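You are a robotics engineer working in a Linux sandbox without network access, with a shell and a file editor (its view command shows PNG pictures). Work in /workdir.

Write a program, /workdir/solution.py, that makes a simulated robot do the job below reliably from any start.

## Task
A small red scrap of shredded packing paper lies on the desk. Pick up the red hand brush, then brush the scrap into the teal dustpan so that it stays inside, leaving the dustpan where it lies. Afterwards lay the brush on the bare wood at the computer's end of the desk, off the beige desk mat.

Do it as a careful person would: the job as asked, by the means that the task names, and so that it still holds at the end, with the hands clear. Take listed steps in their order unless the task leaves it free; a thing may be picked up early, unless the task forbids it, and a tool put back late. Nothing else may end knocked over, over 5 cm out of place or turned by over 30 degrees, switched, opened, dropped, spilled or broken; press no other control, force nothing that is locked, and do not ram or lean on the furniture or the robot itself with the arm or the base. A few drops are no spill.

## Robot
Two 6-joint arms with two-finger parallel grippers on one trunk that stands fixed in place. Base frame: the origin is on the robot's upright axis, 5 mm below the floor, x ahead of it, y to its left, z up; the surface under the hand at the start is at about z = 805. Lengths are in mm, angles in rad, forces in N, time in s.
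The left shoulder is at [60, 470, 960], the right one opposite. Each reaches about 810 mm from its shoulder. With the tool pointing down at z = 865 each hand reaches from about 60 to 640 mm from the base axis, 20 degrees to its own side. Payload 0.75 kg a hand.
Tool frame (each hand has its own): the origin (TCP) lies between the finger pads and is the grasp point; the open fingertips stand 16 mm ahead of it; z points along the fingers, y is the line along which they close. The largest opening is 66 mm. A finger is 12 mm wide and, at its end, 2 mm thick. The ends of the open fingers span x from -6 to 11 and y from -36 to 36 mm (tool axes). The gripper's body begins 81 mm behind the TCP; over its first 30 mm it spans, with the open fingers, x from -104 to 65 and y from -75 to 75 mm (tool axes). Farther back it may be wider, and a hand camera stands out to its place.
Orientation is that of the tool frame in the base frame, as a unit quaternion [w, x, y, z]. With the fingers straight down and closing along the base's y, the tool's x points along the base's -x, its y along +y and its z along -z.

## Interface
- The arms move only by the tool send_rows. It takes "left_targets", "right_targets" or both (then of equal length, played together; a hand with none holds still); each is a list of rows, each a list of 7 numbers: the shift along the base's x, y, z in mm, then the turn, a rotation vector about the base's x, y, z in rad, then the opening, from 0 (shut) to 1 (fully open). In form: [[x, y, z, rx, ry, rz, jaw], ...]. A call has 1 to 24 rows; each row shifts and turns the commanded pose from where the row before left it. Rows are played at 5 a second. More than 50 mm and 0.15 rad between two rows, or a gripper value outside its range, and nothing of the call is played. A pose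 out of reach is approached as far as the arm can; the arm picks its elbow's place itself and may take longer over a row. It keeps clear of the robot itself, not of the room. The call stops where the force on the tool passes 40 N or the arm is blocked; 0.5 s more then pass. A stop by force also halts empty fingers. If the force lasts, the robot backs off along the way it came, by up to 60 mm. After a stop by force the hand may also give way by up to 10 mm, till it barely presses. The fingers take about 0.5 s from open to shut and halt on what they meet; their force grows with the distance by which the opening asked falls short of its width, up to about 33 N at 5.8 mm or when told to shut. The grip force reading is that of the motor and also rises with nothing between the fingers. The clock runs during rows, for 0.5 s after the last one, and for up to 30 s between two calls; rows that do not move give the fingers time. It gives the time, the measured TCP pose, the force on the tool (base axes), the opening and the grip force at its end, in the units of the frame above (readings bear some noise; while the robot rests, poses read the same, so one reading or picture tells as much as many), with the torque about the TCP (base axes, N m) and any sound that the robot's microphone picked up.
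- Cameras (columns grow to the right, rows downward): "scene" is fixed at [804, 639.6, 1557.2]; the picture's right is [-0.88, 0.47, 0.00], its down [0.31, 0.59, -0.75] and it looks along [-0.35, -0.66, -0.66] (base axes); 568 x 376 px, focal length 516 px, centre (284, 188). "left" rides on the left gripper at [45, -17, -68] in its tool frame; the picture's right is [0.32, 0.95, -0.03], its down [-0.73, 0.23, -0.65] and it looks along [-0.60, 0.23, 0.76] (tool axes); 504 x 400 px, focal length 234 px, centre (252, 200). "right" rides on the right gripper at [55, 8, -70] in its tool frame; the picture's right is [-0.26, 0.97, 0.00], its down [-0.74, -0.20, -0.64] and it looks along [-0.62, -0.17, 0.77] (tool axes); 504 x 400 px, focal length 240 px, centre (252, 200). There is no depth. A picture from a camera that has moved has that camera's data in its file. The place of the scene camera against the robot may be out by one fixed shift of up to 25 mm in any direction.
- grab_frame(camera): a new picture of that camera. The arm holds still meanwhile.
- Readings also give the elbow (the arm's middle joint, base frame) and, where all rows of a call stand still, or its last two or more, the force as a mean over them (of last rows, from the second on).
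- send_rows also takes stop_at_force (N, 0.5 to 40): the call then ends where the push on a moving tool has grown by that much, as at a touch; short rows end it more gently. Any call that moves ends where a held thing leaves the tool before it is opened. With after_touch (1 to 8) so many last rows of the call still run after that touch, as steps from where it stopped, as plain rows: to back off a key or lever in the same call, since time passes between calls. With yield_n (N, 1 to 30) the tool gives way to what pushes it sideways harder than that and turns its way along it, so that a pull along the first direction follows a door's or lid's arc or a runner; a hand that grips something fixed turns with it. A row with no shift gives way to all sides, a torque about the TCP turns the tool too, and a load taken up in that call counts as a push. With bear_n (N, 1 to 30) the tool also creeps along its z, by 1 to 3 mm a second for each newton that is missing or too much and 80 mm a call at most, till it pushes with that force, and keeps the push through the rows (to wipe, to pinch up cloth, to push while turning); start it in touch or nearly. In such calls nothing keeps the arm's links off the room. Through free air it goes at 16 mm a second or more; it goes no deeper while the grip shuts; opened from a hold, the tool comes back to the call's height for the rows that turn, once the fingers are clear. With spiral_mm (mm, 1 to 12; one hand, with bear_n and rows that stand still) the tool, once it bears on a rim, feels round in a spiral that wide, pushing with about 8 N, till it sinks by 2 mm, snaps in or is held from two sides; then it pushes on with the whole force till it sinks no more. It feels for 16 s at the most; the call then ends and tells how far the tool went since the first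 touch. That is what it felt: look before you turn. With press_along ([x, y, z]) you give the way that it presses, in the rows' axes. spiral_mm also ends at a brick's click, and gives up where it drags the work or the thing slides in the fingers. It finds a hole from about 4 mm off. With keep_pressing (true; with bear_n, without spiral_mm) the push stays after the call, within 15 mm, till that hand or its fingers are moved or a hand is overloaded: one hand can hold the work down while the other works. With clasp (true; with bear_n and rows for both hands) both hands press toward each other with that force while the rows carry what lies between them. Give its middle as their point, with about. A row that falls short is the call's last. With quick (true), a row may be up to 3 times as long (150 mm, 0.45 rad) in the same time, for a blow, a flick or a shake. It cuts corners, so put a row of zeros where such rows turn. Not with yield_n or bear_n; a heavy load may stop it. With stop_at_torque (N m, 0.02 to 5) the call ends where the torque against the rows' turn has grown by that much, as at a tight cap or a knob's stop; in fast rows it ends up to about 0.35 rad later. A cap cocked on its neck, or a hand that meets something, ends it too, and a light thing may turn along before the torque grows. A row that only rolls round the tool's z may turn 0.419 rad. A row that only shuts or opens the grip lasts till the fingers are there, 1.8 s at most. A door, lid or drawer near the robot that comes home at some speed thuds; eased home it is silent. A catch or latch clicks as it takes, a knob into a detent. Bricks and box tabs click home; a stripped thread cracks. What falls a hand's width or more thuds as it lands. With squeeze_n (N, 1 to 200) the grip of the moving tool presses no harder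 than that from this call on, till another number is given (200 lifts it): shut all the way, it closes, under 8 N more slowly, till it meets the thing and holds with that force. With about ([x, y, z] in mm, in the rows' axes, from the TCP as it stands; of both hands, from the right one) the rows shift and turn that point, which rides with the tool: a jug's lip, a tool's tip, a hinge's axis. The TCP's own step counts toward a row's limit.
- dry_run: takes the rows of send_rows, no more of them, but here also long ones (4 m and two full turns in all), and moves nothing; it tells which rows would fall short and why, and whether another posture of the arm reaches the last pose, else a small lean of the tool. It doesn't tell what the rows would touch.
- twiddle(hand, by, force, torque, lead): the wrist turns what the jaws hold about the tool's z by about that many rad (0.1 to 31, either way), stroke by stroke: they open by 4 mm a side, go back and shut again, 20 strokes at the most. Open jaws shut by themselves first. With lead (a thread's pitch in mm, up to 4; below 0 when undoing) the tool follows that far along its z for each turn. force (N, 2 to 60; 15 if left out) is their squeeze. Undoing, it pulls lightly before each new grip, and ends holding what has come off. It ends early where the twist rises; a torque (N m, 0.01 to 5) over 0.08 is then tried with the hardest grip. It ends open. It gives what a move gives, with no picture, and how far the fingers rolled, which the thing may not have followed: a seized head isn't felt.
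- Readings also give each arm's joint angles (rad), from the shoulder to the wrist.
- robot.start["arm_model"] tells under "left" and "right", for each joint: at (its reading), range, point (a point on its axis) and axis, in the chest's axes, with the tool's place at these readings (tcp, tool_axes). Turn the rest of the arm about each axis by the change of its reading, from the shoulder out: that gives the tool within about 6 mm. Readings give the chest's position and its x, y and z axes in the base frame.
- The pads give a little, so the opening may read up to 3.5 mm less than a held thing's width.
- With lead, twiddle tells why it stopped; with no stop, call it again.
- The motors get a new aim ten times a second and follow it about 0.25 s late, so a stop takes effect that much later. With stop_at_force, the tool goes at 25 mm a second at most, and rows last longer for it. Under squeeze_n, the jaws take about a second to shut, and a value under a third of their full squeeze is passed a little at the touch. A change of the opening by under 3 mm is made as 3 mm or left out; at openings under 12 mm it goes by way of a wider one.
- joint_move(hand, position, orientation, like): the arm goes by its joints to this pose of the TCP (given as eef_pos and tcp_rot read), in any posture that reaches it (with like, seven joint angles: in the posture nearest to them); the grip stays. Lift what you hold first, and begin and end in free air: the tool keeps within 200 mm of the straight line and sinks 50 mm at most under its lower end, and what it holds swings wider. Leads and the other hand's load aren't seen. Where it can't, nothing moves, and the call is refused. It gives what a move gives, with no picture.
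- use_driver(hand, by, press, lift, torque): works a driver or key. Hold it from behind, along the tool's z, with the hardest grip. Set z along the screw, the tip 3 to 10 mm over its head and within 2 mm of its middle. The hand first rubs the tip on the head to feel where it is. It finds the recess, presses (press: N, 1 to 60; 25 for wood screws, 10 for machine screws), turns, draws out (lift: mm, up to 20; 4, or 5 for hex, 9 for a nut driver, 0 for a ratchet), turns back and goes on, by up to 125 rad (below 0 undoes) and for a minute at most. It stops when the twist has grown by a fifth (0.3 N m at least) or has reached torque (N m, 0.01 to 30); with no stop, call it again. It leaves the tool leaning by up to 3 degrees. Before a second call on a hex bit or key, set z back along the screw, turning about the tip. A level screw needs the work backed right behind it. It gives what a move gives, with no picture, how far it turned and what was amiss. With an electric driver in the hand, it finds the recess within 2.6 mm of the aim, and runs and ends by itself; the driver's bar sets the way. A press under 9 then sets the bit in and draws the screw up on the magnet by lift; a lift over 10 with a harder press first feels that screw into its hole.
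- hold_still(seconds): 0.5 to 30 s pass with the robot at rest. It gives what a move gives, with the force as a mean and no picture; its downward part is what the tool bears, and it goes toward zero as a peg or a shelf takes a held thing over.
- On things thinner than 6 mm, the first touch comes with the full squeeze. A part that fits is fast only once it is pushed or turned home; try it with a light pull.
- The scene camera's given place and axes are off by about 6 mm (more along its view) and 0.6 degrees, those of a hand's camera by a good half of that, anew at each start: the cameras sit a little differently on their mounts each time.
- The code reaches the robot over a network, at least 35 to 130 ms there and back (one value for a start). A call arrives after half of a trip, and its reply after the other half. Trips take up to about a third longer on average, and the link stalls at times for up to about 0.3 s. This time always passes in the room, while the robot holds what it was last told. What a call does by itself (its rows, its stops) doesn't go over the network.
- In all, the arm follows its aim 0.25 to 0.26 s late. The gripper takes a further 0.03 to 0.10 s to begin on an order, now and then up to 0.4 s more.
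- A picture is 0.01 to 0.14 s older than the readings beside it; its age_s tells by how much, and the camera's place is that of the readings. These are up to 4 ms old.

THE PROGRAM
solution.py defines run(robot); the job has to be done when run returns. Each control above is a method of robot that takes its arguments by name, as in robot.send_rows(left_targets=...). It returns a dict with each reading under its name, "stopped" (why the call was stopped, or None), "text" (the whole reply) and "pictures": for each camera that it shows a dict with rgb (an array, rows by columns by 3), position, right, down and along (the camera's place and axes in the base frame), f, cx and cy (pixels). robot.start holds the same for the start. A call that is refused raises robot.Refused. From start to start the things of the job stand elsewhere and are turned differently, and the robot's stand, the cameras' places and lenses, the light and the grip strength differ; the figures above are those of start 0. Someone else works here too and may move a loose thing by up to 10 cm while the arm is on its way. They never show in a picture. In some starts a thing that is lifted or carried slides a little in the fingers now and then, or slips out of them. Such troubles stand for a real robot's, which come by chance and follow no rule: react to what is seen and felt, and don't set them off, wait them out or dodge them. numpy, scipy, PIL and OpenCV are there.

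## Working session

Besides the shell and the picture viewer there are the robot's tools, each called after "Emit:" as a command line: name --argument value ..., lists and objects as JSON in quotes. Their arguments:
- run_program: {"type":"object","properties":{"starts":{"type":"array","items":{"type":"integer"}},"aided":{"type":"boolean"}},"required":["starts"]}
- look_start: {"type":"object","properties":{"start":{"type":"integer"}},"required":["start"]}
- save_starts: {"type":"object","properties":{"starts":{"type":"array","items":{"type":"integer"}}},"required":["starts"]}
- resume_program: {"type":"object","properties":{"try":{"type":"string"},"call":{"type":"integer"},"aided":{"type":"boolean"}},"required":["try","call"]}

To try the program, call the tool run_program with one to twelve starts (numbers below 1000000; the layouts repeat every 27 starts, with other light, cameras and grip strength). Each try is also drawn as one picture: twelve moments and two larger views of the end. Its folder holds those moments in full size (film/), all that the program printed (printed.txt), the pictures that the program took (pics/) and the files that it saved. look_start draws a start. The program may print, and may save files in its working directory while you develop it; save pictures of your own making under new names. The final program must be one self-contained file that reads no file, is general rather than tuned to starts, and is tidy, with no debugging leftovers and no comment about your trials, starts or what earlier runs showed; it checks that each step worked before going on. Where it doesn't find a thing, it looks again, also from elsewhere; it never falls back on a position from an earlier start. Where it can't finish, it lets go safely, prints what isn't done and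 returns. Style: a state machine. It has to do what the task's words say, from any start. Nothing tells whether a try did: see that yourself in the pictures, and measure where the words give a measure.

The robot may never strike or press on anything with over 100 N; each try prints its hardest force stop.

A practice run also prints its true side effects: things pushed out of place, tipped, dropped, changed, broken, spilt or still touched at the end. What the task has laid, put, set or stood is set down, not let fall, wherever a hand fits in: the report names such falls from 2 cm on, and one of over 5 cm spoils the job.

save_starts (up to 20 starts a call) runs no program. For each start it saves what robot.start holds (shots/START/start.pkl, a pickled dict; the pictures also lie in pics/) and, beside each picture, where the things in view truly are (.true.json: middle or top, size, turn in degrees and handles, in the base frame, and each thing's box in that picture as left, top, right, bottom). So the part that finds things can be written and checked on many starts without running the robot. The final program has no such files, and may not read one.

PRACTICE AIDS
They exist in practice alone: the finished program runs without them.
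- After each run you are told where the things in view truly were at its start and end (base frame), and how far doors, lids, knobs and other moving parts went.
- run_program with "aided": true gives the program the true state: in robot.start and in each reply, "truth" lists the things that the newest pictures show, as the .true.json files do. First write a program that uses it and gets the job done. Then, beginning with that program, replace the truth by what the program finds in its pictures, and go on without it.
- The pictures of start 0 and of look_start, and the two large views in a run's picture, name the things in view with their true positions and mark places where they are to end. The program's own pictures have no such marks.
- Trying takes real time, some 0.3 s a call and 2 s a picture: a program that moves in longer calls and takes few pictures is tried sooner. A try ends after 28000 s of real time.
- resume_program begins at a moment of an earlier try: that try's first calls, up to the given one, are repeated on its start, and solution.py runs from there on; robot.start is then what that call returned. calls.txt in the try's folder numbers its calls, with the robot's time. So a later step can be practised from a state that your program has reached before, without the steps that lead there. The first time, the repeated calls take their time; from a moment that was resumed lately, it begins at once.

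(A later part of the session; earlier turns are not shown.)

Emit:
run_program --starts '[380,381,391,394,397,401,402,403]' --aided true

```text
start 380: the program ran to its end; ended at 260 s after 98 calls; force stops 0; side effects: none; picture: runs/056_start380/film.png
truly, at the start (base frame, mm): hand brush middle [471.0, 200.0, 837.0], turned -90.0 degrees; paper shred middle [333.0, -1.0, 796.0], turned 36.0 degrees; dustpan top [574.0, -95.0, 800.0], turned -1.0 degrees; standing desk right end top [559.0, -61.0, 795.0], turned -90.0 degrees; desk up button middle [292.0, -104.0, 732.0], slid to -0.0 (shut 0.0, open 2.0); desk down button middle [291.0, -133.0, 732.0], slid to -0.0 (shut 0.0, open 2.0); desk sitting height button middle [291.0, -162.0, 732.0], slid to -0.0 (shut 0.0, open 2.0); desk standing height button middle [291.0, -191.0, 732.0], slid to -0.0 (shut 0.0, open 2.0); dustpan middle [536.0, -94.0, 827.0], turned -1.0 degrees; mouse middle [623.0, 320.0, 818.0], turned -102.0 degrees; mouse scroll wheel middle [651.0, 307.0, 825.0], turned to -0.0 degrees (shut 0.0, open 360.0); computer glass door middle [552.0, -450.0, 920.0], turned to 0.0 degrees (shut 0.0, open 100.0)
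truly, at the end (base frame, mm): hand brush middle [547.0, 81.0, 834.0], turned -1.0 degrees; paper shred middle [623.0, -173.0, 801.0], turned 48.0 degrees; dustpan top [578.0, -94.0, 800.0], turned 0.0 degrees; standing desk right end top [559.0, -61.0, 795.0], turned -90.0 degrees; dustpan middle [540.0, -94.0, 827.0], turned 0.0 degrees; mouse middle [623.0, 320.0, 818.0], turned -102.0 degrees; mouse scroll wheel middle [651.0, 307.0, 825.0], turned to -0.0 degrees (shut 0.0, open 360.0); mini radio tuning dial middle [860.0, 133.0, 1006.0], turned to 0.0 degrees (shut 0.0, open 270.0); mini radio power button middle [868.0, 122.0, 972.0], slid to -0.0 (shut 0.0, open 2.0); computer glass door middle [552.0, -450.0, 920.0], turned to 0.0 degrees (shut 0.0, open 100.0); keycap box middle [902.0, -47.0, 849.0], turned -91.0 degrees; toadstool figure middle [896.0, 156.0, 1095.0], turned -70.0 degrees; mini radio middle [901.0, 156.0, 991.0], turned -90.0 degrees; monitor power button middle [849.0, 237.0, 1007.0], slid to -0.0 (shut 0.0, open 2.0)
truly, parts that move: desk up button slides from 0 (shut) to 2 (open) mm: -0 at the start, -0 to -0 on the way, -0 at the end; desk down button slides from 0 (shut) to 2 (open) mm: -0 at the start, -0 to -0 on the way, -0 at the end; desk sitting height button slides from 0 (shut) to 2 (open) mm: -0 at the start, -0 to -0 on the way, -0 at the end; desk standing height button slides from 0 (shut) to 2 (open) mm: -0 at the start, -0 to -0 on the way, -0 at the end; mouse scroll wheel turns from 0 (shut) to 360 (open) degrees: -0 at the start, -0 to -0 on the way, -0 at the end; computer glass door turns from 0 (shut) to 100 (open) degrees: 0 at the start, 0 to 0 on the way, 0 at the end; monitor power button slides from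 0 (shut) to 2 (open) mm: -0 at the start, -0 to -0 on the way, -0 at the end; desk keyboard function key slides from 0 (shut) to 4 (open) mm: -0 at the start, -0 to -0 on the way, -0 at the end
strokes 5 troubles 0 t 259.8 wall 967 cpu 126
   -> S[86 79]  TRUE S[88 79 a48 t0] dpan[4 0 1] berr[1 0 z0 y0.2]

start 381: the program ran to its end; ended at 480 s after 221 calls; force stops 1, the hardest at 40 N; side effects: dustpan was pushed out of place; picture: runs/056_start381/film.png
truly, at the start (base frame, mm): hand brush middle [458.0, 174.0, 845.0], turned -91.0 degrees; paper shred middle [339.0, -84.0, 804.0], turned -8.0 degrees; dustpan top [609.0, -170.0, 808.0], turned -5.0 degrees; computer glass door middle [531.0, -477.0, 928.0], turned to 0.0 degrees (shut 0.0, open 100.0); dustpan middle [571.0, -167.0, 835.0], turned -5.0 degrees; mouse middle [612.0, 292.0, 826.0], turned -103.0 degrees
truly, at the end (base frame, mm): hand brush middle [520.0, 23.0, 842.0], turned 6.0 degrees; paper shred middle [804.0, -190.0, 805.0], turned 106.0 degrees; dustpan top [665.0, -163.0, 808.0], turned 11.0 degrees; standing desk right end top [543.0, -88.0, 803.0], turned -91.0 degrees; dustpan middle [627.0, -170.0, 835.0], turned 11.0 degrees; keycap box middle [891.0, -95.0, 857.0], turned -87.0 degrees; computer glass door middle [531.0, -477.0, 928.0], turned to 0.0 degrees (shut 0.0, open 100.0); mini radio power button middle [854.0, 91.0, 980.0], slid to -0.0 (shut 0.0, open 2.0); mini radio tuning dial middle [847.0, 102.0, 1014.0], turned to 0.0 degrees (shut 0.0, open 270.0); mouse middle [612.0, 292.0, 826.0], turned -103.0 degrees; mini radio middle [887.0, 125.0, 999.0], turned -91.0 degrees; toadstool figure middle [882.0, 125.0, 1102.0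], turned -71.0 degrees; monitor power button middle [837.0, 206.0, 1014.0], slid to -0.0 (shut 0.0, open 2.0); computer middle [760.0, -502.0, 913.0], turned -91.0 degrees
truly, parts that move: computer glass door turns from 0 (shut) to 100 (open) degrees: 0 at the start, 0 to 0 on the way, 0 at the end; desk keyboard function key slides from 0 (shut) to 4 (open) mm: -0 at the start, -0 to -0 on the way, -0 at the end; desk keyboard second alt key slides from 0 (shut) to 4 (open) mm: -0 at the start, -0 to -0 on the way, -0 at the end; desk keyboard period key slides from 0 (shut) to 4 (open) mm: -0 at the start, -0 to -0 on the way, -0 at the end; desk keyboard second control key slides from 0 (shut) to 4 (open) mm: -0 at the start, -0 to -0 on the way, -0 at the end; desk keyboard menu key slides from 0 (shut) to 4 (open) mm: -0 at the start, -0 to -0 on the way, -0 at the end; desk keyboard second shift key slides from 0 (shut) to 4 (open) mm: -0 at the start, -0 to -0 on the way, -0 at the end; desk keyboard slash key slides from 0 (shut) to 4 (open) mm: -0 at the start, -0 to -0 on the way, -0 at the end
Trouble in make_room: stopped in row 2 (left hand): the force on the tool passed its limit at 40 N (the readings are from after the stop); the commanded pose is now the measured one
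The scrap lies where the brush cannot safely get at it.
Not done: the scrap is not in the dustpan.
strokes 11 troubles 1 t 479.7 wall 1936 cpu 117
   -> S[3 53]  TRUE S[2 53 a95 t10] dpan[56 -3 16] berr[-5 -1 z0 y-0.2] gap 25/26

start 391: the program ran to its end; ended at 314 s after 144 calls; force stops 0; side effects: none; picture: runs/056_start391/film.png
truly, at the start (base frame, mm): hand brush middle [449.0, 126.0, 832.0], turned -95.0 degrees; paper shred middle [325.0, -43.0, 792.0], turned -66.0 degrees; dustpan top [544.0, -227.0, 795.0], turned -10.0 degrees; standing desk right end top [517.0, -142.0, 790.0], turned -95.0 degrees; mouse middle [610.0, 234.0, 813.0], turned -107.0 degrees; desk sitting height button middle [243.0, -222.0, 727.0], slid to -0.0 (shut 0.0, open 2.0); desk standing height button middle [240.0, -251.0, 727.0], slid to -0.0 (shut 0.0, open 2.0); dustpan middle [506.0, -221.0, 822.0], turned -10.0 degrees; computer glass door middle [481.0, -529.0, 916.0], turned to 0.0 degrees (shut 0.0, open 100.0)
truly, at the end (base frame, mm): hand brush middle [491.0, -8.0, 829.0], turned -1.0 degrees; paper shred middle [629.0, -290.0, 796.0], turned 136.0 degrees; dustpan top [581.0, -213.0, 796.0], turned 14.0 degrees; standing desk right end top [517.0, -142.0, 791.0], turned -95.0 degrees; dustpan middle [544.0, -223.0, 822.0], turned 14.0 degrees; mini radio tuning dial middle [833.0, 29.0, 1001.0], turned to 0.0 degrees (shut 0.0, open 270.0); mini radio power button middle [840.0, 17.0, 967.0], slid to -0.0 (shut 0.0, open 2.0); keycap box middle [852.0, -153.0, 845.0], turned -93.0 degrees; mouse middle [610.0, 234.0, 813.0], turned -107.0 degrees; mini radio middle [874.0, 50.0, 986.0], turned -95.0 degrees; monitor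 power button middle [829.0, 134.0, 1002.0], slid to -0.0 (shut 0.0, open 2.0); toadstool figure middle [869.0, 50.0, 1090.0], turned -75.0 degrees
truly, parts that move: desk sitting height button slides from 0 (shut) to 2 (open) mm: -0 at the start, -0 to -0 on the way, -0 at the end; desk standing height button slides from 0 (shut) to 2 (open) mm: -0 at the start, -0 to -0 on the way, -0 at the end; computer glass door turns from 0 (shut) to 100 (open) degrees: 0 at the start, 0 to 0 on the way, 0 at the end; desk keyboard second control key slides from 0 (shut) to 4 (open) mm: -0 at the start, -0 to -0 on the way, -0 at the end; desk keyboard menu key slides from 0 (shut) to 4 (open) mm: -0 at the start, -0 to -0 on the way, -0 at the end; desk keyboard second shift key slides from 0 (shut) to 4 (open) mm: -0 at the start, -0 to -0 on the way, -0 at the end; desk keyboard enter key slides from 0 (shut) to 4 (open) mm: -0 at the start, -0 to -0 on the way, -0 at the end; desk keyboard function key slides from 0 (shut) to 4 (open) mm: -0 at the start, -0 to -0 on the way, -0 at the end
Trouble in lay_down: the dustpan has moved
strokes 10 troubles 1 t 313.8 wall 1214 cpu 98
   -> S[106 81]  TRUE S[105 86 a122 t0] dpan[38 -2 24] berr[-3 1 z1 y0.3] gap 84/84

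start 394: the program ran to its end; ended at 318 s after 154 calls; force stops 1, the hardest at 40 N; side effects: none; picture: runs/056_start394/film.png
truly, at the start (base frame, mm): hand brush middle [416.0, 133.0, 847.0], turned -93.0 degrees; paper shred middle [329.0, 21.0, 807.0], turned 57.0 degrees; dustpan top [541.0, -218.0, 811.0], turned 0.0 degrees; standing desk right end top [493.0, -132.0, 806.0], turned -93.0 degrees; mouse middle [573.0, 246.0, 829.0], turned -105.0 degrees; dustpan middle [503.0, -218.0, 837.0], turned 0.0 degrees; computer glass door middle [469.0, -520.0, 931.0], turned to 0.0 degrees (shut 0.0, open 100.0); desk keyboard second shift key middle [590.0, 407.0, 835.0], slid to -0.0 (shut 0.0, open 4.0)
truly, at the end (base frame, mm): hand brush middle [467.0, -3.0, 845.0], turned 6.0 degrees; paper shred middle [561.0, -251.0, 811.0], turned -2.0 degrees; dustpan top [536.0, -192.0, 811.0], turned 7.0 degrees; standing desk right end top [493.0, -132.0, 806.0], turned -93.0 degrees; dustpan middle [498.0, -197.0, 837.0], turned 7.0 degrees; mini radio tuning dial middle [802.0, 49.0, 1017.0], turned to 0.0 degrees (shut 0.0, open 270.0); mini radio power button middle [810.0, 38.0, 983.0], slid to -0.0 (shut 0.0, open 2.0); keycap box middle [838.0, -136.0, 860.0], turned -93.0 degrees; mouse middle [573.0, 246.0, 829.0], turned -105.0 degrees; mini radio middle [843.0, 71.0, 1002.0], turned -93.0 degrees; monitor power button middle [796.0, 154.0, 1017.0], slid to -0.0 (shut 0.0, open 2.0); toadstool figure middle [838.0, 71.0, 1105.0], turned -73.0 degrees; computer glass door middle [469.0, -520.0, 931.0], turned to 0.0 degrees (shut 0.0, open 100.0); spare keyboard middle [790.0, 204.0, 895.0], turned -93.0 degrees
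truly, parts that move: computer glass door turns from 0 (shut) to 100 (open) degrees: 0 at the start, 0 to 0 on the way, 0 at the end; desk keyboard second shift key slides from 0 (shut) to 4 (open) mm: -0 at the start, -0 to -0 on the way, -0 at the end; monitor power button slides from 0 (shut) to 2 (open) mm: -0 at the start, -0 to -0 on the way, -0 at the end; mini radio tuning dial turns from 0 (shut) to 270 (open) degrees: 0 at the start, 0 to 0 on the way, 0 at the end; desk keyboard second control key slides from 0 (shut) to 4 (open) mm: -0 at the start, -0 to -0 on the way, -0 at the end; desk keyboard menu key slides from 0 (shut) to 4 (open) mm: -0 at the start, -0 to -0 on the way, -0 at the end; desk keyboard enter key slides from 0 (shut) to 4 (open) mm: -0 at the start, -0 to -0 on the way, -0 at the end; desk keyboard function key slides from 0 (shut) to 4 (open) mm: -0 at the start, -0 to -0 on the way, -0 at the end
Trouble in regrip: stopped in row 1 (left hand): the force on the tool passed its limit at 40 N (the readings are from after the stop); the commanded pose is now the measured one
Trouble in lay_down: the dustpan has moved
strokes 6 troubles 2 t 318.0 wall 1232 cpu 85
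   -> S[118 62]  TRUE S[116 61 a171 t0] dpan[-5 21 7] berr[-2 1 z0 y-0.7] gap 86/99

start 397: the program ran to its end; ended at 304 s after 122 calls; force stops 0; side effects: none; picture: runs/056_start397/film.png
truly, at the start (base frame, mm): hand brush middle [418.0, 144.0, 839.0], turned -95.0 degrees; paper shred middle [282.0, -150.0, 799.0], turned -43.0 degrees; dustpan top [494.0, -204.0, 802.0], turned -2.0 degrees; dustpan middle [456.0, -203.0, 829.0], turned -2.0 degrees; computer glass door middle [447.0, -511.0, 922.0], turned to 0.0 degrees (shut 0.0, open 100.0); mouse middle [580.0, 251.0, 820.0], turned -107.0 degrees; mouse scroll wheel middle [607.0, 236.0, 827.0], turned to -0.0 degrees (shut 0.0, open 360.0)
truly, at the end (base frame, mm): 
truly, parts that move: computer glass door turns from 0 (shut) to 100 (open) degrees: 0 at the start, 0 to 0 on the way, 0 at the end; mouse scroll wheel turns from 0 (shut) to 360 (open) degrees: -0 at the start, -0 to -0 on the way, -0 at the end; desk keyboard second shift key slides from 0 (shut) to 4 (open) mm: -0 at the start, -0 to -0 on the way, -0 at the end; mini radio tuning dial turns from 0 (shut) to 270 (open) degrees: 0 at the start, 0 to 0 on the way, 0 at the end; mini radio power button slides from 0 (shut) to 2 (open) mm: -0 at the start, -0 to -0 on the way, -0 at the end; desk keyboard second control key slides from 0 (shut) to 4 (open) mm: -0 at the start, -0 to -0 on the way, -0 at the end; desk keyboard menu key slides from 0 (shut) to 4 (open) mm: -0 at the start, -0 to -0 on the way, -0 at the end; desk keyboard enter key slides from 0 (shut) to 4 (open) mm: -0 at the start, -0 to -0 on the way, -0 at the end
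strokes 7 troubles 0 t 303.6 wall 1100 cpu 134
   -> S[132 78]  TRUE S[254 -173 a15 t0] dpan[0 0 0] berr[-265 -83 z-30 y-3.2]

start 401: the program ran to its end; ended at 225 s after 90 calls; force stops 0; side effects: none; picture: runs/056_start401/film.png
truly, at the start (base frame, mm): hand brush middle [442.0, 166.0, 840.0], turned -93.0 degrees; paper shred middle [322.0, 22.0, 799.0], turned 75.0 degrees; dustpan top [546.0, -173.0, 803.0], turned -21.0 degrees; standing desk right end top [520.0, -98.0, 798.0], turned -93.0 degrees; dustpan middle [511.0, -159.0, 830.0], turned -21.0 degrees; mouse middle [599.0, 280.0, 821.0], turned -105.0 degrees; computer glass door middle [497.0, -487.0, 923.0], turned to 0.0 degrees (shut 0.0, open 100.0)
truly, at the end (base frame, mm): hand brush middle [510.0, 47.0, 837.0], turned -2.0 degrees; paper shred middle [437.0, -116.0, 800.0], turned 86.0 degrees; dustpan top [546.0, -174.0, 803.0], turned -20.0 degrees; standing desk right end top [520.0, -98.0, 798.0], turned -93.0 degrees; dustpan middle [510.0, -161.0, 830.0], turned -20.0 degrees; mouse middle [599.0, 280.0, 821.0], turned -105.0 degrees; mini radio tuning dial middle [829.0, 83.0, 1009.0], turned to 0.0 degrees (shut 0.0, open 270.0); mini radio power button middle [836.0, 72.0, 975.0], slid to -0.0 (shut 0.0, open 2.0); keycap box middle [852.0, -105.0, 852.0], turned -100.0 degrees; toadstool figure middle [865.0, 105.0, 1098.0], turned -73.0 degrees; computer glass door middle [497.0, -487.0, 923.0], turned to 0.0 degrees (shut 0.0, open 100.0); mini radio middle [870.0, 105.0, 994.0], turned -93.0 degrees; monitor power button middle [822.0, 188.0, 1010.0], slid to -0.0 (shut 0.0, open 2.0)
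truly, parts that move: computer glass door turns from 0 (shut) to 100 (open) degrees: 0 at the start, 0 to 0 on the way, 0 at the end; monitor power button slides from 0 (shut) to 2 (open) mm: -0 at the start, -0 to -0 on the way, -0 at the end; desk keyboard backspace key slides from 0 (shut) to 4 (open) mm: -0 at the start, -0 to -0 on the way, -0 at the end; desk keyboard second alt key slides from 0 (shut) to 4 (open) mm: -0 at the start, -0 to -0 on the way, -0 at the end; mini radio tuning dial turns from 0 (shut) to 270 (open) degrees: 0 at the start, 0 to 0 on the way, 0 at the end; desk keyboard comma key slides from 0 (shut) to 4 (open) mm: -0 at the start, -0 to -0 on the way, -0 at the end; desk keyboard m key slides from 0 (shut) to 4 (open) mm: -0 at the start, -0 to -0 on the way, -0 at the end; desk keyboard second control key slides from 0 (shut) to 4 (open) mm: -0 at the start, -0 to -0 on the way, -0 at the end
Trouble in make_room: the box is not where it should be
Trouble in make_room: the box is not where it should be
The scrap lies where the brush cannot safely get at it.
Not done: the scrap is not in the dustpan.
strokes 2 troubles 2 t 224.7 wall 796 cpu 87
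   -> S[255 -16]  TRUE S[255 -17 a106 t0] dpan[-1 -2 1] berr[1 1 z0 y0.5] gap 53/55

start 402: the program ran to its end; ended at 181 s after 91 calls; force stops 0; side effects: none; picture: runs/056_start402/film.png
truly, at the start (base frame, mm): hand brush middle [450.0, 258.0, 838.0], turned -88.0 degrees; paper shred middle [407.0, 94.0, 797.0], turned -122.0 degrees; dustpan top [575.0, -52.0, 801.0], turned -2.0 degrees; standing desk right end top [550.0, 2.0, 796.0], turned -88.0 degrees; desk down button middle [287.0, -83.0, 733.0], slid to -0.0 (shut 0.0, open 2.0); desk sitting height button middle [288.0, -112.0, 733.0], slid to -0.0 (shut 0.0, open 2.0); desk standing height button middle [289.0, -141.0, 733.0], slid to -0.0 (shut 0.0, open 2.0); dustpan middle [537.0, -51.0, 827.0], turned -2.0 degrees; mouse middle [597.0, 385.0, 819.0], turned -100.0 degrees; computer glass door middle [561.0, -388.0, 921.0], turned to 0.0 degrees (shut 0.0, open 100.0); mouse scroll wheel middle [625.0, 374.0, 826.0], turned to 0.0 degrees (shut 0.0, open 360.0)
truly, at the end (base frame, mm): hand brush middle [515.0, 138.0, 835.0], turned 3.0 degrees; paper shred middle [583.0, -121.0, 802.0], turned -79.0 degrees; dustpan top [575.0, -52.0, 801.0], turned -2.0 degrees; standing desk right end top [550.0, 2.0, 796.0], turned -88.0 degrees; dustpan middle [538.0, -51.0, 828.0], turned -2.0 degrees; mouse middle [597.0, 385.0, 819.0], turned -100.0 degrees; mouse scroll wheel middle [625.0, 374.0, 826.0], turned to 0.0 degrees (shut 0.0, open 360.0); computer glass door middle [561.0, -388.0, 921.0], turned to 0.0 degrees (shut 0.0, open 100.0); mini radio tuning dial middle [843.0, 209.0, 1007.0], turned to 0.0 degrees (shut 0.0, open 270.0); mini radio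 power button middle [851.0, 199.0, 973.0], slid to -0.0 (shut 0.0, open 2.0)
truly, parts that move: desk down button slides from 0 (shut) to 2 (open) mm: -0 at the start, -0 to -0 on the way, -0 at the end; desk sitting height button slides from 0 (shut) to 2 (open) mm: -0 at the start, -0 to -0 on the way, -0 at the end; desk standing height button slides from 0 (shut) to 2 (open) mm: -0 at the start, -0 to -0 on the way, -0 at the end; computer glass door turns from 0 (shut) to 100 (open) degrees: 0 at the start, 0 to 0 on the way, 0 at the end; mouse scroll wheel turns from 0 (shut) to 360 (open) degrees: 0 at the start, 0 to 0 on the way, 0 at the end; desk keyboard second shift key slides from 0 (shut) to 4 (open) mm: -0 at the start, -0 to -0 on the way, -0 at the end; monitor power button slides from 0 (shut) to 2 (open) mm: -0 at the start, -0 to -0 on the way, -0 at the end; desk keyboard enter key slides from 0 (shut) to 4 (open) mm: -0 at the start, -0 to -0 on the way, -0 at the end
strokes 5 troubles 0 t 181.1 wall 620 cpu 52
   -> S[123 65]  TRUE S[124 68 a103 t90] dpan[1 0 0] berr[1 0 z1 y0.4] gap 71/67

start 403: the program ran to its end; ended at 373 s after 183 calls; force stops 0; side effects: mouse was pushed out of place; picture: runs/056_start403/film.png
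truly, at the start (base frame, mm): hand brush middle [417.0, 164.0, 847.0], turned -90.0 degrees; paper shred middle [323.0, -169.0, 807.0], turned -1.0 degrees; dustpan top [587.0, -173.0, 810.0], turned 0.0 degrees; standing desk right end top [506.0, -98.0, 805.0], turned -90.0 degrees; computer glass door middle [498.0, -487.0, 930.0], turned to 0.0 degrees (shut 0.0, open 100.0); dustpan middle [549.0, -173.0, 837.0], turned 0.0 degrees; mouse middle [570.0, 283.0, 828.0], turned -102.0 degrees
truly, at the end (base frame, mm): 
truly, parts that move: computer glass door turns from 0 (shut) to 100 (open) degrees: 0 at the start, 0 to 0 on the way, 0 at the end; monitor power button slides from 0 (shut) to 2 (open) mm: -0 at the start, -0 to -0 on the way, -0 at the end; mini radio tuning dial turns from 0 (shut) to 270 (open) degrees: 0 at the start, 0 to 0 on the way, 0 at the end; desk keyboard function key slides from 0 (shut) to 4 (open) mm: -0 at the start, -0 to -0 on the way, -0 at the end; desk keyboard second alt key slides from 0 (shut) to 4 (open) mm: -0 at the start, -0 to -0 on the way, -0 at the end; desk keyboard second control key slides from 0 (shut) to 4 (open) mm: -0 at the start, -0 to -0 on the way, -0 at the end; desk keyboard menu key slides from 0 (shut) to 4 (open) mm: -0 at the start, -0 to -0 on the way, -0 at the end; desk keyboard second shift key slides from 0 (shut) to 4 (open) mm: -0 at the start, -0 to -0 on the way, -0 at the end
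The scrap lies where the brush cannot safely get at it.
Not done: the scrap is not in the dustpan.
strokes 6 troubles 0 t 372.6 wall 1327 cpu 114
   -> S[-32 -40]  TRUE S[-31 -40 a31 t0] dpan[-1 -9 -4] berr[114 141 z-26 y77.8] gap 35/39
```

```bash
cd /workdir; ls; ls runs | tail -20; wc -l src/*.py
```

```text
dev
pics
runs
shots
solution.py
src
src_052
src_055
src_label
start0
054_start375
054_start376
055_start378
055_start382
055_start389
055_start392
055_start393
055_start395
055_start396
055_start398
055_start399
055_start404
056_start380
056_start381
056_start391
056_start394
056_start397
056_start401
056_start402
056_start403
   89 src/00_head.py
  105 src/10_arm.py
  160 src/20_view.py
  349 src/30_world.py
  424 src/40_plan.py
  462 src/50_job.py
 1589 total
```

```bash
cd /workdir; cat src/00_head.py src/10_arm.py
```

```text
"""Brush a scrap of paper into a dustpan, then lay the brush on the bare wood.

The left hand works the brush and the right hand carries the camera that watches it.
Held by the end of its handle, the brush hinges between the finger pads, so its front
bristles stay on the desk under their own weight. Every picture of the dustpan and the
brush also refines the calibration of the arms and cameras. Lengths are in mm; angles
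are in rad, except for those of the brush and of the plans, which are in degrees.
"""
import heapq
import itertools
from dataclasses import dataclass

import cv2
import numpy as np
from scipy import ndimage
from scipy.spatial.transform import Rotation


class Trouble(Exception):
    """A step did not work."""


# ---------------------------------------------------------------- geometry

DOWN = np.diag([-1.0, 1.0, -1.0])


def frame(rotation, position):
    out = np.tile(np.eye(4), (*np.shape(rotation)[:-2], 1, 1))
    out[..., :3, :3], out[..., :3, 3] = rotation, position
    return out


def nudge(step):
    """The frame of a shift and a rotation vector."""
    return frame(cv2.Rodrigues(np.array(step[3:], float))[0], step[:3])


def turn_of(rotation):
    return Rotation.from_matrix(rotation).as_rotvec()


def difference(goal, start):
    """The shift and turn, in base axes, that lead from one frame to another."""
    return np.r_[goal[:3, 3] - start[:3, 3], turn_of(goal[:3, :3] @ start[:3, :3].T)]


def advance(start, step):
    return frame(nudge(step)[:3, :3] @ start[:3, :3], start[:3, 3] + step[:3])


def raised(pose, height):
    return frame(pose[:3, :3], pose[:3, 3] + [0, 0, height])


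def apply(pose, points):
    return np.asarray(points) @ np.swapaxes(pose[..., :3, :3], -1, -2) + (pose[:3, 3] if pose.ndim == 2 else pose[:, None, :3, 3])


def spin(degrees, axis, toward):
    """Rotations that turn one axis toward another."""
    out = np.tile(np.eye(3), (*np.shape(degrees), 1, 1))
    cosine, sine = np.cos(np.radians(degrees)), np.sin(np.radians(degrees))
    out[..., axis, axis] = out[..., toward, toward] = cosine
    out[..., toward, axis], out[..., axis, toward] = sine, -sine
    return out


def attitude(heading, pitch=0.0, lean=0.0):
    """Rotations by a heading, then a lean about that heading, then a nose-down pitch."""
    return spin(heading, 0, 1) @ spin(lean, 1, 2) @ spin(pitch, 2, 0)


def direction(degrees):
    return np.stack([np.cos(np.radians(degrees)), np.sin(np.radians(degrees))], -1)


def bearing(vector):
    return np.degrees(np.arctan2(vector[1], vector[0]))


def wrap(degrees):
    return (degrees + 180) % 360 - 180


def length(vectors):
    return np.linalg.norm(vectors, axis=-1)


# ---------------------------------------------------------------- arms

class Arm:
    """One arm's kinematics and its motion, with an allowance for the joints' friction."""

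    JOINTS = [0, 1, 3, 4, 5, 6]
    PLAY = np.array([0.003, 0.021, 0.009, 0.006, 0.007, 0.003])
    WRIST = 200.0   # from the TCP
    SPAN = 606      # from shoulder to wrist, with a straight elbow
    REACH = 578     # a straighter arm reads its friction as a collision

    def __init__(self, robot, hand):
        self.robot, self.hand = robot, hand
        model = robot.start["arm_model"][hand]
        chest = np.array(robot.start["chest position"])
        self.zero = np.array(model["at"])[self.JOINTS]
        self.limits = np.array(model["range"])[self.JOINTS]
        self.points = np.array(model["point"])[self.JOINTS] + chest
        axes = np.array(model["axis"])[self.JOINTS]
        self.axes = axes / length(axes)[:, None]
        tool_axes = Rotation.from_matrix(np.array(model["tool_axes"]).T).as_matrix()
        self.tool = frame(tool_axes, model["tcp"] + chest)
        self.shoulder = self.points[1]
        self.trend = np.zeros(6)
        self.jaw = 1.0
        self.read(robot.start)
        self.command = self.home = self.measured
        self.aim = self.joints

    def read(self, reply):
        w, x, y, z = reply[self.hand + "_tcp_rot"]
        rotation = Rotation.from_quat([x, y, z, w]).as_matrix()
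        self.measured = frame(rotation, reply[self.hand + "_eef_pos"])
        angles = np.array(reply[self.hand + "_joint angles"])[self.JOINTS]
        self.joints = self.inverse(self.measured, angles)[0]
        self.width = reply[self.hand + "_grip_width"]

    def links(self, joints):
        poses = [np.eye(4)]
        for axis, point, angle in zip(self.axes, self.points, joints - self.zero):
            rotation = cv2.Rodrigues(axis * angle)[0]
            poses.append(poses[-1] @ frame(rotation, point - rotation @ point))
        return poses

    def forward(self, joints):
        return self.links(joints)[-1] @ self.tool

    def inverse(self, goal, joints):
        """The joint angles near the given ones that reach a pose, and the remaining error."""
        weight = np.repeat([1.0, self.WRIST], 3)
        for _ in range(60):
            links = self.links(joints)
            pose = links[-1] @ self.tool
            error = difference(goal, pose) * weight
            if length(error) < 0.01:
                break
            axes = np.array([link[:3, :3] @ axis for link, axis in zip(links, self.axes)])
            points = np.array([apply(link, point) for link, point in zip(links, self.points)])
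            slope = np.hstack([np.cross(axes, pose[:3, 3] - points), axes]) * weight
            step = np.linalg.solve(slope @ slope.T + 4 * np.eye(6), slope @ error)
            joints = np.clip(joints + step / max(1, np.abs(step).max() / 0.3), *self.limits.T)
        return joints, length(error)

    def rooms(self, tcp, along):
        """How far tools with these places and z axes are from a stretched arm, a folded arm and a straight wrist."""
        wrist = tcp - self.WRIST * along - self.shoulder
        stretch, level = length(wrist), length(wrist[..., :2])
        forearm = np.arctan2(wrist[..., 2], level) - np.arccos(np.minimum(stretch / self.SPAN, 1))
        straight = (wrist[..., :2] * along[..., :2]).sum(-1) / level * np.cos(forearm) + along[..., 2] * np.sin(forearm)
        return self.REACH - stretch, (level - 170) / 2, np.degrees(np.arccos(np.clip(straight, -1, 1))) - 14

    def within_reach(self, pose):
        """A pose, drawn toward the shoulder if it would overstretch the arm."""
        wrist = apply(pose, [0, 0, -self.WRIST]) - self.shoulder
        return frame(pose[:3, :3], pose[:3, 3] + wrist * min((self.REACH + 7) / length(wrist) - 1, 0))

    def send(self, rows, quick=False):
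        for first in range(0, len(rows), 24):
            batch = [[*map(float, row), self.jaw] for row in rows[first:first + 24]]
            reply = self.robot.send_rows(**{self.hand + "_targets": batch}, quick=quick)
            self.read(reply)
            trouble = reply["stopped"] or next((key for key in reply if "out of reach" in key), None)
            if trouble:
                self.command, self.aim = self.measured, self.joints
                raise Trouble(trouble)

    def follow(self, path, quick=False):
        """Run through joint angles. Where the joints come to rest tells where the robot holds its commanded pose to be."""
        rows = []
        for joints in path:
            self.trend = np.clip(self.trend + (joints - self.aim) / 0.001, -1, 1)
            command = self.forward(joints + self.PLAY * self.trend)
            step = difference(command, self.command)
            parts = int(max(length(step[:3]) / 49, length(step[3:]) / 0.149) / (3 if quick else 1)) + 1
            rows += [step / parts] * parts
            self.command, self.aim = command, joints
        self.send(rows, quick)
        miss = np.clip(self.joints - self.aim, -0.04, 0.04)
        self.command = advance(self.command, 0.45 * difference(self.forward(self.aim + miss), self.forward(self.aim)))

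    def set_jaw(self, opening):
        self.jaw = float(opening)
        self.send(np.zeros((3, 6)))
```

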